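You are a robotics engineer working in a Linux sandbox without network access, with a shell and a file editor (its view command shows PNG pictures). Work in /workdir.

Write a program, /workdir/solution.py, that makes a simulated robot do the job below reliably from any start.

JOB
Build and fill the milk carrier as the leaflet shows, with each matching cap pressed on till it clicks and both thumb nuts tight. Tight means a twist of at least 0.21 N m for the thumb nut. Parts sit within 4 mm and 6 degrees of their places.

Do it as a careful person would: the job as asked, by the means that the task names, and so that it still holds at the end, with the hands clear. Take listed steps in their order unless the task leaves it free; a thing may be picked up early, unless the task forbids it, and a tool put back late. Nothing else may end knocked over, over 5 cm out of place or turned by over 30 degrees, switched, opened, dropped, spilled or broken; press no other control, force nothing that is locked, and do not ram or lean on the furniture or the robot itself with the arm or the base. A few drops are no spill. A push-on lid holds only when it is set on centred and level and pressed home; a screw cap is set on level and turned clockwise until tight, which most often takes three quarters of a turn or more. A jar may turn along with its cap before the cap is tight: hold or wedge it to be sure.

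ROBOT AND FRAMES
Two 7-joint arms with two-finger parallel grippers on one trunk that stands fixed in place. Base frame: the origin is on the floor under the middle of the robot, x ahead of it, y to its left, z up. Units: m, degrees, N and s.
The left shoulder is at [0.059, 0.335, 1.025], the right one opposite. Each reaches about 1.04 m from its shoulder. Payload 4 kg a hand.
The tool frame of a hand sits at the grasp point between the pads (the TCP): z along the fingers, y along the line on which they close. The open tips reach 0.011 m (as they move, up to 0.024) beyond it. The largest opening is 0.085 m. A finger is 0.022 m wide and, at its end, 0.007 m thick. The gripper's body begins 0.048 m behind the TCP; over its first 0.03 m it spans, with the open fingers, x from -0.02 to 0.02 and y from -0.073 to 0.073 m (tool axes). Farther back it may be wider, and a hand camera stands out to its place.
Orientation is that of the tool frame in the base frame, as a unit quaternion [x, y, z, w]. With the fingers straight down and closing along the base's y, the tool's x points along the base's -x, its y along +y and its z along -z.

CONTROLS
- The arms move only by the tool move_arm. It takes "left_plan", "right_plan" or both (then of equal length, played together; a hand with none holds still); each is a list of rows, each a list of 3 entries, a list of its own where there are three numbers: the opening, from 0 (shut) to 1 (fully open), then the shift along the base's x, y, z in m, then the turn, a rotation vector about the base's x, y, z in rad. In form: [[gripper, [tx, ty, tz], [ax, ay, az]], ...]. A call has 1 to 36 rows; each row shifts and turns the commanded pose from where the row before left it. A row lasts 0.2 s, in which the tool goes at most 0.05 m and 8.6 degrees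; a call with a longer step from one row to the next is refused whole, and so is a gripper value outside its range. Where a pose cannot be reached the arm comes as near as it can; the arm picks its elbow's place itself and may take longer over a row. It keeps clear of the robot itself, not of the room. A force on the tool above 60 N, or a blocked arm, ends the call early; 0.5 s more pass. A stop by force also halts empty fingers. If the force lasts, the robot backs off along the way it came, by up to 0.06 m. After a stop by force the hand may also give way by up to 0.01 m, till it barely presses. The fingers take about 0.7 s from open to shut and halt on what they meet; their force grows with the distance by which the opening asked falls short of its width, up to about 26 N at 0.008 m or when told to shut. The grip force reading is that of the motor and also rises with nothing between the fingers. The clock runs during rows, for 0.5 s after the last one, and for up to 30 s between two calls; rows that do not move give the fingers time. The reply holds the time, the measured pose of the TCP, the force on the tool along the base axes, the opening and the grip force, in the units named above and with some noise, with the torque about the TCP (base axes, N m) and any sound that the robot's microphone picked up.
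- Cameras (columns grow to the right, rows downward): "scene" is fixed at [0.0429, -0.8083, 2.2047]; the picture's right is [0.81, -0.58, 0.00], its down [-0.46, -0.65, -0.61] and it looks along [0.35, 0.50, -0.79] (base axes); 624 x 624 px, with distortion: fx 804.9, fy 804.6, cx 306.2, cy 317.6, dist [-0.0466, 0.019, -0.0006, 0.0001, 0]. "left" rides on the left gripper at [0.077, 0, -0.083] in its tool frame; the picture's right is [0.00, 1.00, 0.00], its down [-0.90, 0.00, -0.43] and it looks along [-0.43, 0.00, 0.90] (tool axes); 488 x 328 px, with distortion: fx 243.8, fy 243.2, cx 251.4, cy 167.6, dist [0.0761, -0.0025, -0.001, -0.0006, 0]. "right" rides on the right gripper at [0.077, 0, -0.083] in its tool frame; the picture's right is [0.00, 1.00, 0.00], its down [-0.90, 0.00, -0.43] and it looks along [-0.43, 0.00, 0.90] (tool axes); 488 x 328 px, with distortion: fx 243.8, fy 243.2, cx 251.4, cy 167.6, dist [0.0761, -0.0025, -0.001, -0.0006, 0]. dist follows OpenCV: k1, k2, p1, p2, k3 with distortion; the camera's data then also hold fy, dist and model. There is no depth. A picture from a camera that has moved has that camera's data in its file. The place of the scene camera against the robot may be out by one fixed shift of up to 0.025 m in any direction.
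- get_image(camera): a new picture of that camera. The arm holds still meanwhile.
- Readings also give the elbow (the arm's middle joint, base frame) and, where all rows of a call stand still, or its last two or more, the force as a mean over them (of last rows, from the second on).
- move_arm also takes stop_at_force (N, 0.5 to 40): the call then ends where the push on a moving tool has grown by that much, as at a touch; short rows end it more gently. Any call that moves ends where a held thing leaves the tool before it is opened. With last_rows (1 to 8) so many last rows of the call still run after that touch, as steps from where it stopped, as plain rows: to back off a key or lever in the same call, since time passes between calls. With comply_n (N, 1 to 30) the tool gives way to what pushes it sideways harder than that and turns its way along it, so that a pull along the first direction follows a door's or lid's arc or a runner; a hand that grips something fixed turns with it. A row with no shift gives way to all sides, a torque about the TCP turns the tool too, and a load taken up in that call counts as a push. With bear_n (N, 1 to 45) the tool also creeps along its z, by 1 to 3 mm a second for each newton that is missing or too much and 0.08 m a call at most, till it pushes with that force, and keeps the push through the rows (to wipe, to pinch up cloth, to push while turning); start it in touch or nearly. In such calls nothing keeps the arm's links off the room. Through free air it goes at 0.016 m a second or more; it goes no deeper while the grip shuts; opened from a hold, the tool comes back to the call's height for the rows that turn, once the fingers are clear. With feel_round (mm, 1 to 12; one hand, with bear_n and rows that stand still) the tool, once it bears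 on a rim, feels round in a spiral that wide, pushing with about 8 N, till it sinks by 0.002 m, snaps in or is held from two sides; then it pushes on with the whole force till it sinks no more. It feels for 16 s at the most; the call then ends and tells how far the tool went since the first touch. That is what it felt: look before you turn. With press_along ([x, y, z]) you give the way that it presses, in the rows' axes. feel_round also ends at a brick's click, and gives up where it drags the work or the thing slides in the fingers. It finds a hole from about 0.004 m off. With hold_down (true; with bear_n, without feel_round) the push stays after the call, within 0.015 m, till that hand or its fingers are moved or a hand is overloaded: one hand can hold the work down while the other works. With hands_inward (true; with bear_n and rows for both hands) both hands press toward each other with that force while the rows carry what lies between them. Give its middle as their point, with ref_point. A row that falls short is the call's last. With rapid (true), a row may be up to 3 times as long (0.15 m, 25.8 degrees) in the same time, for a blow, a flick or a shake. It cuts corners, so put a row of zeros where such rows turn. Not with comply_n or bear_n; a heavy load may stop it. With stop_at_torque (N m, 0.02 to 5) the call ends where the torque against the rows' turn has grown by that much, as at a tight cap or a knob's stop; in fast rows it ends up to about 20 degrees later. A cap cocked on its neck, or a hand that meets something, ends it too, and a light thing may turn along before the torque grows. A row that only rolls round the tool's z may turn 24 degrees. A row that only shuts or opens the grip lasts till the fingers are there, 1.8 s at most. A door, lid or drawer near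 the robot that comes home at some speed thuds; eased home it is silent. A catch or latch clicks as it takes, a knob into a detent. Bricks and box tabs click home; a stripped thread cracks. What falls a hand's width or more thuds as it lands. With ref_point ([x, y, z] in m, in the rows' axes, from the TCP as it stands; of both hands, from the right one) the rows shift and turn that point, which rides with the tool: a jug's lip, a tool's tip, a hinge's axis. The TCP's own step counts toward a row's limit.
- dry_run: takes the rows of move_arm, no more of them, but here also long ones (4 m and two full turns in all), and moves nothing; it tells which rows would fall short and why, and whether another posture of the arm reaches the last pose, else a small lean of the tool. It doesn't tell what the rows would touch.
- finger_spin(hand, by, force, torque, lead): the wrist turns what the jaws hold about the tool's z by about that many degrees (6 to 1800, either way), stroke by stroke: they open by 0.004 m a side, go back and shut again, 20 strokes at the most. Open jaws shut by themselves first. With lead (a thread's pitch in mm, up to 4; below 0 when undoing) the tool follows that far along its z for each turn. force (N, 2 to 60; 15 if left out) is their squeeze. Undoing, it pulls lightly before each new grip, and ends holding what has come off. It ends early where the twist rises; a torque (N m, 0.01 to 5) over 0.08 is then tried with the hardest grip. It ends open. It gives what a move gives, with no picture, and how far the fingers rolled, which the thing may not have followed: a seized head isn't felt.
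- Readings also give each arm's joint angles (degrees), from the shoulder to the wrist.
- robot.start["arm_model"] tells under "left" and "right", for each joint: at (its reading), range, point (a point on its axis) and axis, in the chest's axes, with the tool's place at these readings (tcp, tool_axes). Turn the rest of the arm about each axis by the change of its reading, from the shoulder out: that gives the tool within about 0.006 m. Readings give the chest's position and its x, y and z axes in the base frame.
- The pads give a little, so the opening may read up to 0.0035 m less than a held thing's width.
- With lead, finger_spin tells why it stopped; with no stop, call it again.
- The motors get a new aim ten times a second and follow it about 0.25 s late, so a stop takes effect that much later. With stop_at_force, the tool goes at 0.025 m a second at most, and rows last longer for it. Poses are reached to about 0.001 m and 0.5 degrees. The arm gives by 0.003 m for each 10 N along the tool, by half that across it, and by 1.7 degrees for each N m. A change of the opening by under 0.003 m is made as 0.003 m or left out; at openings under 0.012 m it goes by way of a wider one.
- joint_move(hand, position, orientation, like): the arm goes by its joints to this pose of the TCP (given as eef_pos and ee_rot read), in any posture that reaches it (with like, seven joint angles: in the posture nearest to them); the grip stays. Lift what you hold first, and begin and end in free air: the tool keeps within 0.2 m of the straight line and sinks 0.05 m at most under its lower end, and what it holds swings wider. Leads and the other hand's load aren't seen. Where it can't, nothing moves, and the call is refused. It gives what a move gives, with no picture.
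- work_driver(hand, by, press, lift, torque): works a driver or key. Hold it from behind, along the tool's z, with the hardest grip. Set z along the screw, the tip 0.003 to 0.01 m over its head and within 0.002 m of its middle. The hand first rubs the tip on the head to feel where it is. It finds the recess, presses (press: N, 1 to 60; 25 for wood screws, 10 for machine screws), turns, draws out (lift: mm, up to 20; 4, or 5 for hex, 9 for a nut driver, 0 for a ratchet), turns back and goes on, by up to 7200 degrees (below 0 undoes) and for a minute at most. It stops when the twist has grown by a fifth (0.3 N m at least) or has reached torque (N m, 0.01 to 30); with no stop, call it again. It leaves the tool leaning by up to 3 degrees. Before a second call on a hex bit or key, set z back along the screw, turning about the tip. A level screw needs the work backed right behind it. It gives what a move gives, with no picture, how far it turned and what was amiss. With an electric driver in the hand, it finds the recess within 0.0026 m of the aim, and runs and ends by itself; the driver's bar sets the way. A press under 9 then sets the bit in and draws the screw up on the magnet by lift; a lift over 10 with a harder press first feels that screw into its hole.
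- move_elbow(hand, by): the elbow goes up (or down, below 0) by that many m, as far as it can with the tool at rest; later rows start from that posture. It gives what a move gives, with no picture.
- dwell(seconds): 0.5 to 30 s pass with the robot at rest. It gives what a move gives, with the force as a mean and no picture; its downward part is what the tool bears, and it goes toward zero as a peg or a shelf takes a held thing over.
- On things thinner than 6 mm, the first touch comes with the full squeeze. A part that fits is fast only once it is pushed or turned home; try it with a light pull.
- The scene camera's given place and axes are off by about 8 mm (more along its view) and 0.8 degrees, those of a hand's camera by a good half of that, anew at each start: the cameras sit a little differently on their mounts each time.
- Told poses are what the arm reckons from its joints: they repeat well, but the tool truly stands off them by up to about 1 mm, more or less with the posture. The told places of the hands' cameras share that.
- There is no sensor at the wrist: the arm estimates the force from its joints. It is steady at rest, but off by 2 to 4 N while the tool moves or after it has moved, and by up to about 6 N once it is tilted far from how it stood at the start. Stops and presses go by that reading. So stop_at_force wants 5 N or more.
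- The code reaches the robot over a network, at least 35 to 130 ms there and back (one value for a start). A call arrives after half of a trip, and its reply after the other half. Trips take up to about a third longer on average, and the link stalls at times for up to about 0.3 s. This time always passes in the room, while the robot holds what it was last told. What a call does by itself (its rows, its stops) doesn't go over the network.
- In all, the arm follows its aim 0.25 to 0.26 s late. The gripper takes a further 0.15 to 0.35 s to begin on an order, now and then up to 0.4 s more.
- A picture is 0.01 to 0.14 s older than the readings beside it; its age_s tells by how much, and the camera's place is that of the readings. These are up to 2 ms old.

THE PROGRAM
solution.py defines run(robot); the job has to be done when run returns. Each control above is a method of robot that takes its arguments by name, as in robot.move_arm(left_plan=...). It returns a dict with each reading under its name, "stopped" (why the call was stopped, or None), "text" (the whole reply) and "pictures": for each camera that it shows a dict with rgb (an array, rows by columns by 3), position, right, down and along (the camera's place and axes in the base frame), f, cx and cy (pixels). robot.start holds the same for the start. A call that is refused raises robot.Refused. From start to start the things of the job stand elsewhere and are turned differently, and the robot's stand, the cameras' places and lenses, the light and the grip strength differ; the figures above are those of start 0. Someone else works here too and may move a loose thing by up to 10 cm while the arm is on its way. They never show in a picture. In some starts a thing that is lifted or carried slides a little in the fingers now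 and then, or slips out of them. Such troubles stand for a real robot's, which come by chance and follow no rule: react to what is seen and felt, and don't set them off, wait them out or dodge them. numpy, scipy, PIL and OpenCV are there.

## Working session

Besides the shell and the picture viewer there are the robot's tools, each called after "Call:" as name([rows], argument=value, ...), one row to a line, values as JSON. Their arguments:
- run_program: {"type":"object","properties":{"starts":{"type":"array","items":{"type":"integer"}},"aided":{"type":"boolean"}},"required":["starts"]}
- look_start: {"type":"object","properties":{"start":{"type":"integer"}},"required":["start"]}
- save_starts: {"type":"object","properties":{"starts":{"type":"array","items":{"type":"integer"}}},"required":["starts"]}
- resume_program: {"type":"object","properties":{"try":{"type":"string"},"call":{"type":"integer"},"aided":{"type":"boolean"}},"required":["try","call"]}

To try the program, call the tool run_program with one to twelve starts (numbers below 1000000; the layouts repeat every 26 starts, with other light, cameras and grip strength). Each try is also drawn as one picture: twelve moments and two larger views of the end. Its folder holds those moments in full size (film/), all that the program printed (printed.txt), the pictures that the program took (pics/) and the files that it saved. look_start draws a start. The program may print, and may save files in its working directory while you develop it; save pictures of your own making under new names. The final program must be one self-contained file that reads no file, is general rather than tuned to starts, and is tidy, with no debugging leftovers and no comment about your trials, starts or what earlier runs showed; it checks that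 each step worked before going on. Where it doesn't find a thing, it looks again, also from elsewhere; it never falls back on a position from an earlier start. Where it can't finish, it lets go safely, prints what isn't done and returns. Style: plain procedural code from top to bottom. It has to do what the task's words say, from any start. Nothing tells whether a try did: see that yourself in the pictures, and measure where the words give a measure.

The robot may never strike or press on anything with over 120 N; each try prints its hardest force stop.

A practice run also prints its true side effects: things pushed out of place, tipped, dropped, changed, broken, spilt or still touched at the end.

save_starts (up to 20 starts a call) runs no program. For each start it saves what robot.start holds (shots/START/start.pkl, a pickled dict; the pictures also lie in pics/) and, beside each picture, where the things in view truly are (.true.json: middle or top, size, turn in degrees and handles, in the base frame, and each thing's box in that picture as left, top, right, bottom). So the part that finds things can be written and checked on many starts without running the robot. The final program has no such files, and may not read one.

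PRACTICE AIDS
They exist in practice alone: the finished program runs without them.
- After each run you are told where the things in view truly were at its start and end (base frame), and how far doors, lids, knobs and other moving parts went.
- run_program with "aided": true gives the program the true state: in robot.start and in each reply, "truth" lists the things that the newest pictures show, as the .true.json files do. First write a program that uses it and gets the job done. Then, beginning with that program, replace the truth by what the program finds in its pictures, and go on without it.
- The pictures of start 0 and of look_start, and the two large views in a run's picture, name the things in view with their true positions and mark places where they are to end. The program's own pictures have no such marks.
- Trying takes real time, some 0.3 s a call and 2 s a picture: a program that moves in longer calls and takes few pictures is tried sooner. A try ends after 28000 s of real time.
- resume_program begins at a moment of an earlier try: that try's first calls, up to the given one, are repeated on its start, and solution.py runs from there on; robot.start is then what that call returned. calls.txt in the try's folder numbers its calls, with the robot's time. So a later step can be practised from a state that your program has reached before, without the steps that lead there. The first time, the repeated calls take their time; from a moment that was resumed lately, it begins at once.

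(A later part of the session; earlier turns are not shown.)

```bash
cd /workdir; cat src/f_handle.py
```

```text
# ---------------------------------------------------------------- taking and putting down

def apart(first, second):
    """The distance and the angle between two frames."""
    step = np.linalg.inv(first) @ second
    return np.linalg.norm(step[:3, 3]), np.linalg.norm(cv2.Rodrigues(step[:3, :3])[0])


def aim_at(side, where):
    """The pose for a tool frame near the hand's present one."""
    return pose_of(side, where, HANDS[side]["aim"][3])


def opening_for(name, side, grip):
    """The opening with which to come down over a thing: as wide as its neighbours let it be, in case it leans."""
    width, spare = HANDS[side]["hold"][:2]
    poses = poses_of(side, [backed(THINGS[name]["at"] @ grip, distance) for distance in (0, HOVER / 2, HOVER)])
    openings = np.minimum(width + 2 * spare + np.array([0.012, 0.008, 0.004]), WIDEST)
    return next((opening for opening in openings if room(poses, hand_boxes(opening), boxes_but(name, "table")).min() > 0.004), width + 2 * spare)


def close_in(name, side, grip):
    """Bring the open hand over the thing, looking on the way. Returns whether the thing is still where it was."""
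    before, opening = THINGS[name]["at"], opening_for(name, side, grip)
    hover = pose_of(side, backed(before @ grip, HOVER))
    rise = CRUISE + 0.01 - lowest(hover, hand_boxes(opening))[0]
    if rise > 0.02:
        travel(side, within_reach(side, hover + rise * UP), opening)
        if refresh([snap(side)]):
            return False
    travel(side, hover, opening)
    views = [snap(side)]
    spans = (0.003,) if THINGS[name]["on"] or is_astray(name) else (0.003, 0.012)
    if not locate(THINGS[name]["on"] or name, views, spans) and THINGS[name]["doubts"] < 2:
        find_again(name)
        return False
    shift, turn = apart(before, THINGS[name]["at"])
    return shift < 0.006 and turn < 6 * DEG and not refresh(views)


def between_pads(side, name, planned):
    """A thing's frame in the tool frame, once the pads have centred and squared it."""
    grip = np.linalg.inv(tool(side)) @ THINGS[name]["at"]
    square = np.eye(4)
    square[:3, :3] = cv2.Rodrigues(np.cross(grip[:3, :3] @ planned[:3, 1], [0, 1, 0]))[0]
    grip = square @ grip
    return frame(y=-placed(grip, planned[:3, 3])[1]) @ grip


def let_go(side):
    """Open the fingers a little and draw the hand back along them."""
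    width, spare = HANDS[side]["hold"][:2]
    HANDS[side]["holds"] = None
    move(side, opening=max(width + 2 * spare, 0.0125, HANDS[side]["opening"]), rest=2)
    move(side, aim_at(side, backed(frame_of(HANDS[side]["aim"]), HOVER)), step=0.01, rest=1)


def close_on(side, at):
    """Bring the open hand to this tool frame and shut it. Returns whether it holds something as wide as it should; if not, it draws back.

    Fingers that would graze something with their edges come down beside it and then sidle up to it.
    """
    asides = np.array([0, -0.005, 0.005])
    free = gaps((at @ [frame(aside) for aside in asides])[:, None] @ hand_boxes(HANDS[side]["opening"]), boxes_but("table"), 0.0035)
    aside = asides[np.argmax(free - 0.2 * np.abs(asides))]
    stops = backed(at @ frame(aside), 0.8 * HOVER), at @ frame(aside), at @ frame(-0.5 * aside)
    stopped = move(side, *(aim_at(side, where) for where in stops[:3 if aside else 2]), step=0.005, rest=1, stop_at_force=8) and apart(tool(side), at)[0] > 0.003
    if not stopped:
        move(side, opening=0.0, rest=2)
    if stopped or not is_held(side):
        STATE["misses"] += 1
        let_go(side)
        return False
    return True


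def take(name, chosen):
    """Pick a thing up as planned. Returns whether it is in the hand."""
    side, grip = chosen["side"], chosen["grip"]
    HANDS[side]["hold"] = chosen["hold"]
    if not close_in(name, side, grip):
        return False
    if not close_on(side, THINGS[name]["at"] @ grip):
        find_fallen(name)
        return False
    HANDS[side].update(holds=name, grip=between_pads(side, name, grip), source=THINGS[name]["at"])
    THINGS[name].update(on=None, doubts=0)
    STATE["misses"] = 0
    move(side, HANDS[side]["aim"] + chosen["hold"].lift * UP, step=0.005, stop_at_force=20)
    check_held(side)
    return True


def look_at_swing(side, cameras):
    """Take from these hands' cameras how far a board that is pinched by its edges has swung and slid between the pads."""
    name, hand = HANDS[side]["holds"], HANDS[side]
    if THINGS[name]["kind"] not in (*PLAIN, "end board") or hand["hold"].width < 0.02 or side not in STATE["sides"]:
        return
    views = [with_depths(snap(camera), frame_of(HANDS[other(camera)]["aim"]) @ hand_boxes(reading(other(camera), "opening")))
             for camera in cameras if camera in STATE["sides"]]
    pivot, slips, marks = frame(z=0.018), np.zeros((1, 3)), marks_of(name, 200)
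    for spread in (0.006, 0.002, 0.0007):
        slips = np.vstack([slips, DICE.choice(slips, 3000) + DICE.normal(size=(3000, 3)) * spread * [1, 60, 1] * DICE.random((3000, 1))])
        grips = pivot @ frames_at(Rotation.from_rotvec(slips * [0, 1, 0]), slips * [1, 0, 1]) @ np.linalg.inv(pivot) @ hand["grip"]
        merit = likeness(name, views, tool(side) @ grips, marks) - np.abs(slips) @ [2, 0.05, 2]
        slips = slips[np.argsort(-merit)[:30]]
    hand["grip"] = grips[np.argmax(merit)]
    THINGS[name]["at"] = tool(side) @ hand["grip"]


def hand_over(name, taker):
    """Pass the held thing to the other hand. Returns whether that has it; if not, the thing is put down."""
    side, giver = taker["side"], other(taker["side"])
    HANDS[side]["hold"] = taker["hold"]
    look_at_swing(giver, [giver])
    travel(giver, holding_at(giver, taker["meeting"]))
    for _ in range(2):
        look_at_load(giver, snap(giver))
        look_at_swing(giver, [giver])
        if apart(THINGS[name]["at"], taker["meeting"])[1] > 8 * DEG:
            go(giver, within_reach(giver, holding_at(giver, taker["meeting"])))
        go(side, pose_of(side, backed(THINGS[name]["at"] @ taker["grip"], HOVER)), opened_for(taker["hold"]))
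        look_at_swing(giver, [giver, side])
        check_held(giver)
        if close_on(side, THINGS[name]["at"] @ taker["grip"]):
            HANDS[side].update(holds=name, grip=between_pads(side, name, taker["grip"]), source=None)
            let_go(giver)
            check_held(side)
            return True
    check_held(giver)
    put_back(giver)
    return False


def holding_at(side, where):
    """The pose that brings the held thing to this frame."""
    return pose_of(side, where @ np.linalg.inv(HANDS[side]["grip"]))


def look_at_load(side, view, ground=None):
    """Take from the view whether the held thing has slid down or turned between the pads.

    Of the flat boards and the bar the camera sees only the top, which doesn't tell; they right themselves as they go in.
    Of an end board it tells enough only if the board is known to touch the ground at this height.
    """
    name, hand = HANDS[side]["holds"], HANDS[side]
    telling = side in STATE["sides"] and (ground or THINGS[name]["kind"] not in (*PLAIN, "end board"))
    seen = telling and trace(dict(view, rim=-30), name, 0.001)
    if not seen:
        return
    lever = max(0.03, 0.6 * np.linalg.norm(hand["grip"][:3, 3]))
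    down = unit(view["tool"][2, :3] * [-1, 0, -1] + [0, 0, 0.05])
    farthest, aside = (60, 8) if ground else (40, 2)
    slips = np.array(list(itertools.product(np.arange(-24, farthest), np.arange(-500, 500, 1 / lever), np.arange(-aside, aside + 1)))) * 0.0005
    steps = frames_at(Rotation.from_rotvec(slips[:, 1:2] * [0, 1, 0]), slips[:, [0, 2]] @ [down, np.cross([0, 1, 0], down)])
    steps[:, :3, 3] += 0.012 * ([0, 0, 1] - steps[:, :3, 2])
    points = placed(hand["grip"], seen["points"])
    moves = np.array([shifts(seen, view["tool"] @ step @ hand["grip"]) for step in (frame(*0.002 * down), frame(tilt=(0, 0.002 / lever)))])
    weights = np.minimum(np.abs(moves).max(0) / 2, 1) ** 2 * (np.abs(seen["normal"][:, 1]) > 0.7 if ground else 1)
    use = weights > 0.1
    merit = np.concatenate([edge_match(view, view["tool"] @ some, points[use], seen["normal"][use], weights[use]) for some in np.array_split(steps, 20)])
    if ground:
        boxes = (view["tool"] @ steps @ hand["grip"])[:, None] @ model_of(name)["boxes"]
        risen = boxes[:, 0, 2, 3] - boxes_of([name])[0, 2, 3]
        merit -= 200 * np.maximum(np.abs(lowest_of(boxes) - ground) - 0.0008, 0) + 60 * np.maximum(np.maximum(risen, -slips[:, 0]) - 0.0008, 0)
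    sizes = np.abs(slips * [1, lever, 1])
    best = np.argmax(merit - np.minimum(sizes[:, :2], 0.003).sum(1) * 30 - sizes @ [3, 3, 20])
    if sizes[best, :2].max() > 0.0017 and merit[best] > merit[sizes[:, :2].max(1) < 0.0006].max() + 0.16:
        hand["grip"] = steps[best] @ hand["grip"]
        THINGS[name]["at"] = view["tool"] @ hand["grip"]


def put_down(side, spot):
    name = HANDS[side]["holds"]
    travel(side, holding_at(side, frame(z=0.035) @ spot))
    look_at_load(side, snap(side))
    move(side, holding_at(side, frame(z=0.008) @ spot), step=0.004, stop_at_force=8)
    move(side, holding_at(side, frame(z=-0.0015) @ spot), step=0.002, stop_at_force=8)
    doubtful = THINGS[name]["kind"] == "end board" or THINGS[name]["at"][2, 3] > spot[2, 3] + 0.004
    let_go(side)
    THINGS[name]["at"] = spot
    if doubtful or not locate(name, [snap(side)]):
        find_fallen(name)


def ease_off(side):
    """Lower the held thing until it rests on something, and let it go."""
    move(side, HANDS[side]["aim"] + UP * (TABLE - HANDS[side]["aim"][2]), step=0.004, stop_at_force=8)
    let_go(side)


def put_back(side):
    """Put the held thing down where it was taken, or straight below if the hand can't bring it there."""
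    name, source = HANDS[side]["holds"], HANDS[side]["source"]
    if source is not None and reach(side, holding_at(side, source))[0] > -0.005:
        return put_down(side, source)
    park(other(side))
    ease_off(side)
    find_fallen(name)


def recover(name, side):
    """Find a thing again that has left the fingers."""
    let_go(side)
    find_fallen(name)


def finished(floor):
    """The boxes of the carrier with all its boards, standing there."""
    boards = [seat @ KINDS[of_kind]["boxes"] for of_kind, seats in SEATS.items() if of_kind not in LOOSE for seat in seats]
    return floor @ np.concatenate([KINDS["floor"]["boxes"], *boards])


def surroundings(floor):
    """The boxes of the fixed things and of the carrier, once it is built there."""
    return np.concatenate([boxes_of(["table", "leaflet", "rack"]), finished(floor)])


def free_spots(name, keep_clear):
    """Places on the open table for a part: first those with room around them, near the arms and away from the table's edge."""
    model, table = model_of(name), THINGS["table"]["at"]
    yaws = np.arange(0, min(model["symmetry"], np.pi) or 0.1, 30 * DEG)
    spots = np.array([table @ frame(x, -y, model["height"] - TABLE, yaw) for x in np.arange(0.04, 0.4, 0.02) for y in np.arange(0.08, TABLE_WIDTH, 0.02) for yaw in yaws])
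    distance = np.min([np.linalg.norm(spots[:, :2, 3] - HANDS[side]["shoulder"][:2], axis=1) for side in STATE["sides"]], axis=0)
    rims = model["edges"][::8, :3] @ spots[:, :3, :3].transpose(0, 2, 1) + spots[:, None, :3, 3]
    good = (distance < 0.82) & (from_edge(rims).min(1) > 0.015)
    spots, distance = spots[good], distance[good]
    fixed = np.concatenate([boxes_but(name, "table"), boxes_of(["table"])[:1], keep_clear])
    free = np.concatenate([gaps(spots[first:first + 300, None] @ model["boxes"][:4], fixed, 0.07) for first in range(0, len(spots), 300)])
    merit = free - 0.25 * np.maximum(np.abs(distance - 0.56) - 0.1, 0) - 0.05 * np.linalg.norm(spots[:, :2, 3] - THINGS[name]["at"][:2, 3], axis=1)
    merit -= 0.7 * np.maximum(0.12 - from_edge(spots[:, :3, 3]), 0)
    return [spots[i] for i in np.argsort(-merit) if free[i] > 0.015]


def good_spots(name, floor, keep_clear, seats):
    """Free spots from which a part can go to one of the seats, once the carrier stands at `floor`."""
    of_kind, others = THINGS[name]["kind"], boxes_but(name, "floor")
    later = np.concatenate([surroundings(floor), others[gaps(others[:, None], keep_clear) > 0.012]]) if of_kind in LOOSE else boxes_but(name)
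    spots = free_spots(name, np.concatenate([finished(floor), keep_clear]))
    for spot in spots[:40:2] + spots[40::1 + len(spots) // 100]:
        onward = plan_seating(of_kind, spot, seats or SEATS[of_kind], floor, later)
        if onward and onward["merit"] > 0.01:
            yield spot


def would_swing(name):
    """Whether a thing lies so far over that it would swing in the usual hold."""
    return THINGS[name]["kind"] in ("bottle", "block") and THINGS[name]["at"][2, 2] < 0.8


def ways_to_take(name, fixed, where=None):
    of_kind = THINGS[name]["kind"]
    holds = ([] if would_swing(name) else HOLDS[of_kind]) + (odd_holds(of_kind) if is_astray(name) else [])
    return grasps(of_kind, THINGS[name]["at"] if where is None else where, fixed, holds, STATE["sides"])


def ease_of(name, fixed, where=None):
    return max([-1.0] + [grasp["merit"] for grasp in ways_to_take(name, fixed, where)])


def top_of(name):
    """A point on top of a part, near its middle."""
    boxes = boxes_of([name])
    axes = np.concatenate([boxes[:, :3, :3], -boxes[:, :3, :3]], 2).transpose(0, 2, 1)
    tops = boxes[:, :3, 3] + axes[np.arange(len(boxes)), np.argmax(unit(axes)[..., 2], 1)]
    return tops[np.argmax(tops[:, 2] - 0.6 * np.linalg.norm((tops - middle_of(name))[:, :2], axis=1))]


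def drag(name, shift):
    """Set the shut fingers on top of a part and draw it along by this much. Returns whether a hand could."""
    leans = np.repeat([0, 12, 24, 36], 12) * DEG
    touches = np.array([tips_at(frame(*top_of(name), k * 30 * DEG), lean, 0.0) for k, lean in enumerate(leans)])
    paths = np.array([frame(*part * shift, 0.002) for part in (0, 0.5, 1)]) @ touches[:, None]
    merits = [rate(side, Hold(0.0, 0.0, 0.0), paths, -1, boxes_but(name, "table")) - 0.01 * leans for side in STATE["sides"]]
    if not np.isfinite(np.max(merits)):
        return False
    hand, best = np.unravel_index(np.argmax(merits), np.shape(merits))
    side = STATE["sides"][hand]
    travel(side, pose_of(side, backed(touches[best], HOVER)), 0.0)
    move(side, *(aim_at(side, backed(touches[best], distance)) for distance in (0.015, -0.008)), step=0.004, stop_at_force=8)
    move(side, HANDS[side]["aim"] + [*shift, 0, 0, 0, 0], step=0.003, rest=1, bear_n=7)
    move(side, aim_at(side, backed(frame_of(HANDS[side]["aim"]), HOVER)), step=0.005, rest=1)
    return True


def right_boards(name):
    """Stand up a board that leans in the rack at or beside this one. Returns whether there was one."""
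    for each, _, y, z in RACK:
        upright = THINGS["rack"]["at"] @ frame(0, y, z)
        if THINGS[each]["on"] == "rack" and apart(upright, THINGS[each]["at"])[1] > 3 * DEG and each in (name, *neighbours(name, 0.03)):
            if drag(each, (placed(upright @ np.linalg.inv(THINGS[each]["at"]), top_of(each)) - top_of(each))[:2]):
                THINGS[each]["at"] = upright
                find_leans(look_around(middle_of(each), 0.3))
                return True
    return False


def drag_clear(name, onward, surely):
    """Drag a fallen part to where it is easier to take or, unless that must be sure, on toward the open table. Returns whether it was moved.

    A part that stands in a slot is only tipped, so that it doesn't take the rack along.
    """
    where, boxes, others = THINGS[name]["at"], model_of(name)["boxes"], boxes_but(name, "table")
    slotted = gaps((where @ boxes)[None], boxes_of(["rack", "floor"]))[0] < -0.003
    shifts = np.vstack([circle(radius, count=16) for radius in (0.03, 0.06, 0.09, 0.12, 0.16)[:1 if slotted else None]])
    paths = np.array([[frame(*part * shift, 0.003) @ where for part in np.linspace(0, 1, 9)] for shift in shifts])
    free = gaps(paths.reshape(-1, 1, 4, 4) @ boxes, others).reshape(len(shifts), -1)
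    goals = laid_down(name, paths[:, -1])
    middles = (goals @ heart_of(name))[:, :3, 3]
    inside = np.minimum(from_edge(middles), -placed(np.linalg.inv(THINGS["table"]["at"]), middles)[:, 1])
    distance = np.min([np.linalg.norm(middles - HANDS[side]["shoulder"], axis=1) for side in STATE["sides"]], axis=0)
    merit = gaps(goals[:, None] @ boxes, others, 0.05) - 0.3 * np.maximum(distance - 0.68, 0) - 0.05 * np.linalg.norm(shifts, axis=1)
    order = [i for i in np.argsort(-merit) if free[i].min() > min(free[i, 0], 0) - 0.002 and inside[i] > 0.02 + 0.5 * model_of(name)["radius"]]
    least, eases = ease_of(name, boxes_but(name)) + 0.002, {i: ease_of(name, boxes_but(name), goals[i]) for i in order[:10]}
    promising = sorted((i for i in eases if eases[i] > least), key=lambda i: -eases[i] - 0.3 * merit[i])
    for i in promising + [i for i in order if not surely and shifts[i] @ onward[:2] >= 0]:
        if drag(name, shifts[i]):
            THINGS[name]["at"] = paths[i, -1]
            find_fallen(name)
            return True
    return False


def plan_aside(name, spots):
    """Grips, one for each hand in turn, by which a part comes to stand on one of the spots, and that spot; no grips if there is no way."""
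    of_kind, where, fixed = THINGS[name]["kind"], THINGS[name]["at"], boxes_but(name)
    firsts = ways_to_take(name, fixed)
    holds, tried = list({id(first["hold"]): first["hold"] for first in firsts if first["grip"][2, 2] < -0.3}.values())[:24], []
    for spot in itertools.islice(spots, 0 if not firsts else 12 if is_astray(name) else None):
        tried.append(spot)
        chosen = holds and plan(of_kind, where, [[frame(z=0.035) @ spot, spot]], fixed, holds=holds)
        if chosen:
            return [chosen], chosen["way"][-1]
    for count, spot in itertools.product((0, 1), tried[::4]):
        stages = [grasps(of_kind, None, fixed, odd_holds(of_kind), SIDES) for _ in range(count)] + [grasps(of_kind, spot, fixed, HOLDS[of_kind], SIDES)]
        for first in firsts[:6] + firsts[6::1 + len(firsts) // 8]:
            passes = plan_passes(first, where, stages, fixed)
            if passes:
                return [first, *passes], spot
    return [], None


def set_aside(name, floor, keep_clear=NOTHING, seats=None, depth=0):
    """Stand a part upright on a better spot. If it can't be taken as it lies, a neighbour is moved first, or else it is dragged clear."""
    start, cleared = THINGS[name]["at"], []
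    for _ in range(10):
        chain, spot = plan_aside(name, good_spots(name, floor, keep_clear, seats))
        try:
            if chain and take(name, chain[0]) and all(hand_over(name, taker) for taker in chain[1:]):
                return put_down(chain[-1]["side"], spot)
        except Dropped as dropped:
            recover(*dropped.args)
        if not chain:
            near = [each for each in neighbours(name, 0.08) if depth < 2 and each not in cleared and (is_astray(name) or not THINGS[each]["on"])
                    and ways_to_take(each, boxes_but(each))]
            least = ease_of(name, boxes_but(name)) + 0.002
            freeing = [each for each in near if ease_of(name, boxes_but(name, each)) > least]
            loose = [each for each in freeing if not THINGS[each]["on"]]
            if not loose and is_astray(name) and drag_clear(name, (THINGS[name]["at"] - start)[:3, 3], bool(freeing)):
                continue
            if not near:
                break
            cleared.append(max(loose or freeing or near, key=lambda each: np.ptp(model_of(each)["edges"][:, 2]) - apart(THINGS[name]["at"], THINGS[each]["at"])[0]))
            set_aside(cleared[-1], floor, keep_clear, depth=depth + 1)
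    raise Trouble(f"the {THINGS[name]['kind']} could not be moved to a better place")


# ---------------------------------------------------------------- making room to work

def ease_of_bar(where, later):
    """How well the bar can be taken from there."""
    chosen = plan_seating("bar", where, SEATS["bar"], THINGS["floor"]["at"], later) or plan("bar", where, [[where]], later)
    return chosen["merit"] if chosen else -1.0


def drawings(where, later):
    """Ways to draw the bar along its y, about pivots on its axis: how well it can be taken after each, and its frames."""
    for pivot in (10, 0.25, -0.25, 0.12, -0.12):
        for distance in np.arange(0.01, min(0.2, 0.6 * abs(pivot)), 0.01):
            frames = np.array([where @ frame(pivot, yaw=-part / pivot) @ frame(-pivot) for part in np.linspace(0, distance, 6)])
            if gaps(frames[None, -1:] @ KINDS["bar"]["boxes"], later[later[:, 2, 3] > TABLE])[0] < 0.004:
                break
            ease = ease_of_bar(frames[-1], later)
            yield ease - 0.02 * distance, frames, RAKE
            if ease > 0.015:
                break


def pushings(where, later):
    """The same for ways to push it along its length, to where it can then be drawn."""
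    for distance in (-0.15, -0.1, -0.05, 0.05, 0.1, 0.15):
        frames = np.array([where @ frame(part) for part in np.linspace(0, distance, 6)])
        if gaps(frames[None, 1:] @ KINDS["bar"]["boxes"], later[later[:, 2, 3] > TABLE])[0] > -0.004:
            yield max([-1.0] + [way[0] for way in drawings(frames[-1], later)]) - 0.003 - 0.02 * abs(distance), frames, 0.0


def sliding_path(side, frames, opening, fixed):
    """Poses that lead the bar through the frames, with open fingers behind it or shut ones at its end; None if there is no room."""
    best, most = None, 0.0015
    way = np.array([0, 1] if opening else [np.sign((np.linalg.inv(frames[0]) @ frames[-1])[0, 3]), 0])
    frames = [frames[0] @ frame(*-0.006 * way), *frames, frames[-1] @ frame(*-0.004 * way)]
    for place, first, last in itertools.product((0, -0.02, 0.02) if opening else (-0.133 * way[0],), range(10, 46, 5), range(0, 41, 10)):
        stops = []
        for where, lean in zip(frames, np.array([first, *np.linspace(first, last, len(frames) - 2), last]) * DEG):
            behind = way[1] * (0.0085 + 0.011 * np.tan(lean) + 0.011 * np.cos(lean))
            stops.append(tips_at(where @ frame(place, -behind, 0.003 + 0.011 * np.sin(lean), -90 * DEG), lean, opening))
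        path = poses_of(side, np.array([backed(stops[0], HOVER), *stops, backed(stops[-1], HOVER)]))
        inside = reach(side, path).min()
        if inside > 0.002:
            merit = min(room(path, hand_boxes(opening), fixed, 0.004).min(), inside) - 0.001 * first * DEG - 0.002 * abs(place)
            if merit > most:
                best, most = path, merit
    return best


def choose_slide(name, ways, least):
    """The best of the ways that a hand can follow: the loose things in its way, the bar's frames, the hand, its path and its opening."""
    options = []
    for merit, frames, opening in ways:
        in_way = [each for each in loose_things() if each != name and gaps(boxes_of([each])[None], frames @ KINDS["bar"]["boxes"][0])[0] < 0.012]
        if merit > least:
            options.append((merit - 0.003 * len(in_way), in_way, frames, opening))
    for _, in_way, frames, opening in sorted(options, key=lambda option: -option[0])[:15]:
        for side in by_distance(frames[-1, :3, 3], STATE["sides"]):
            path = sliding_path(side, frames, opening, boxes_but(name, *in_way))
            if path is not None:
                return in_way, frames, side, path, opening
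    return None


def draw_in(name, later):
    """Where the bar lies too far off to be taken, slide it nearer with the finger tips. Returns whether anything was moved."""
    for count in range(8):
        if THINGS[name]["at"][:2, 1] @ THINGS[name]["at"][:2, 3] > 0:
            THINGS[name]["at"] = THINGS[name]["at"] @ frame(yaw=np.pi)
        where = THINGS[name]["at"]
        ease = ease_of_bar(where, later)
        slide = ease < 0.01 and (choose_slide(name, drawings(where, later), max(ease, 0) + 0.003)
                                 or ease < 0.004 and choose_slide(name, pushings(where, later), max(ease, -0.003)))
        if not slide:
            return count > 0
        in_way, frames, side, path, opening = slide
        if in_way:
            set_aside(in_way[0], THINGS["floor"]["at"], frames @ KINDS["bar"]["boxes"][0])
            continue
        travel(side, path[0], opening)
        views = [snap(side)]
        if locate(name, views) and apart(where, THINGS[name]["at"])[0] < 0.004:
            move(side, *path[1:-1], step=0.005, turn=3 * DEG, stop_at_force=10)
            move(side, aim_at(side, backed(frame_of(HANDS[side]["aim"]), HOVER)), step=0.01, rest=1)
            THINGS[name]["at"], views = frames[-1], [snap(side)]
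        if not locate(name, views):
            find_again(name)
    return True


def is_workable(floor):
    """Whether the arms reach every seat of the boards and nuts with the floor standing there."""
    for of_kind in ("end board", "side board", "nut"):
        for seat in SEATS[of_kind]:
            sources = [floor @ seat] if of_kind == "nut" else [THINGS["rack"]["at"] @ frame(0, y, z) for _, k, y, z in RACK if k == of_kind]
            chosen = plan_seating(of_kind, sources[0], [seat], floor, NOTHING)
            if not chosen or chosen["merit"] < 0.014:
                return False
    return True


def working_place():
    """Where the floor is to stand: where it is, or else near the table's front edge, beside the rack."""
    floor, table = THINGS["floor"]["at"], THINGS["table"]["at"]
    if is_workable(floor):
        return floor
    beside = (np.linalg.inv(table) @ THINGS["rack"]["at"])[1, 3] - 0.2
    places = [table @ frame(0.12, beside - shift, 0.016, 4 * DEG) for shift in np.arange(0, 0.12, 0.005)]
    return next(place for place in places if gaps((place @ KINDS["floor"]["boxes"])[None], boxes_of(["rack"]))[0] > 0.02)


def floor_path(goal, count):
    start = THINGS["floor"]["at"]
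    turn = wrapped(yaw_of(goal) - yaw_of(start))
    return np.array([frame(*(start[:3, 3] + t * (goal - start)[:3, 3]), yaw_of(start) + t * turn) for t in np.linspace(0, 1, count)])


def shift_floor(goal):
    """Take the floor by its two rods and carry it to the goal, just above the table."""
    views = watch(THINGS["floor"]["at"][:3, 3], 0.33)
    if not locate("floor", views):
        return find_again("floor")
    if refresh(views):
        return
    grips, costs = grips_of(HOLDS["floor"][0])
    path, holds = floor_path(goal, 28), {}
    for side, y in zip(SIDES, (ROD, -ROD)):
        options, HANDS[side]["hold"] = frame(0, y) @ grips, HOLDS["floor"][0]
        merit = rate(side, HOLDS["floor"][0], path[[0, -1]] @ options[:, None], 0, boxes_but(*members("floor"))) - costs
        if not np.isfinite(merit.max()):
            raise Trouble("the rods of the floor are out of reach")
        holds[side] = options[np.argmax(merit)]
    for side in by_distance(HANDS["left"]["aim"]):
        go(side, pose_of(side, backed(path[0] @ holds[side], HOVER)), 0.026)
    if locate("floor", [snap(side) for side in SIDES]) and apart(path[0], THINGS["floor"]["at"])[0] < 0.006:
        path = floor_path(goal, 28)
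        stopped = [move(side, aim_at(side, path[0] @ holds[side]), step=0.005, stop_at_force=8) for side in SIDES]
        if not any(stopped):
            for side in SIDES:
                HANDS[side]["opening"] = 0.0
            play({side: np.tile(HANDS[side]["aim"], (6, 1)) for side in SIDES})
            if all(is_held(side) for side in SIDES):
                lifted = np.array([frame(z=0.003) @ path[0], *(frame(z=0.006) @ path), frame(z=0.003) @ path[-1], path[-1], path[-1]])
                play({side: np.vstack([HANDS[side]["aim"], poses_of(side, lifted @ holds[side])]) for side in SIDES}, stop_at_force=25)
                left, right = (placed(tool(side) @ np.linalg.inv(holds[side]), [0, y, 0]) for side, y in zip(SIDES, (ROD, -ROD)))
                set_frame("floor", frame(*(left + right)[:2] / 2, TABLE + 0.016, np.arctan2((right - left)[0], (left - right)[1])))
        for side in SIDES:
            let_go(side)
        locate("floor", [snap(side) for side in SIDES])


def make_room():
    """Move the floor to where the arms can work on it, and move the loose things that would be out of their reach."""
    goal = working_place()
    for _ in range(4):
        if apart(goal, THINGS["floor"]["at"])[0] < 0.008:
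            break
        swept = floor_path(goal, 6) @ KINDS["floor"]["boxes"][0]
        for name in loose_things():
            if gaps(boxes_of([name])[None], swept)[0] < 0.012:
                set_aside(name, goal, swept)
        shift_floor(goal)
    floor = THINGS["floor"]["at"]
    later = np.concatenate([surroundings(floor), [floor @ box(-0.055, 0.055, -0.07, 0.07, 0, 0.145)]])
    for name in loose_things():
        of_kind, where = THINGS[name]["kind"], THINGS[name]["at"]
        if of_kind == "bar":
            draw_in(name, later)
        elif not plan(of_kind, where, [[where]], later, np.arange(-30, 31, 5)):
            set_aside(name, floor)
```

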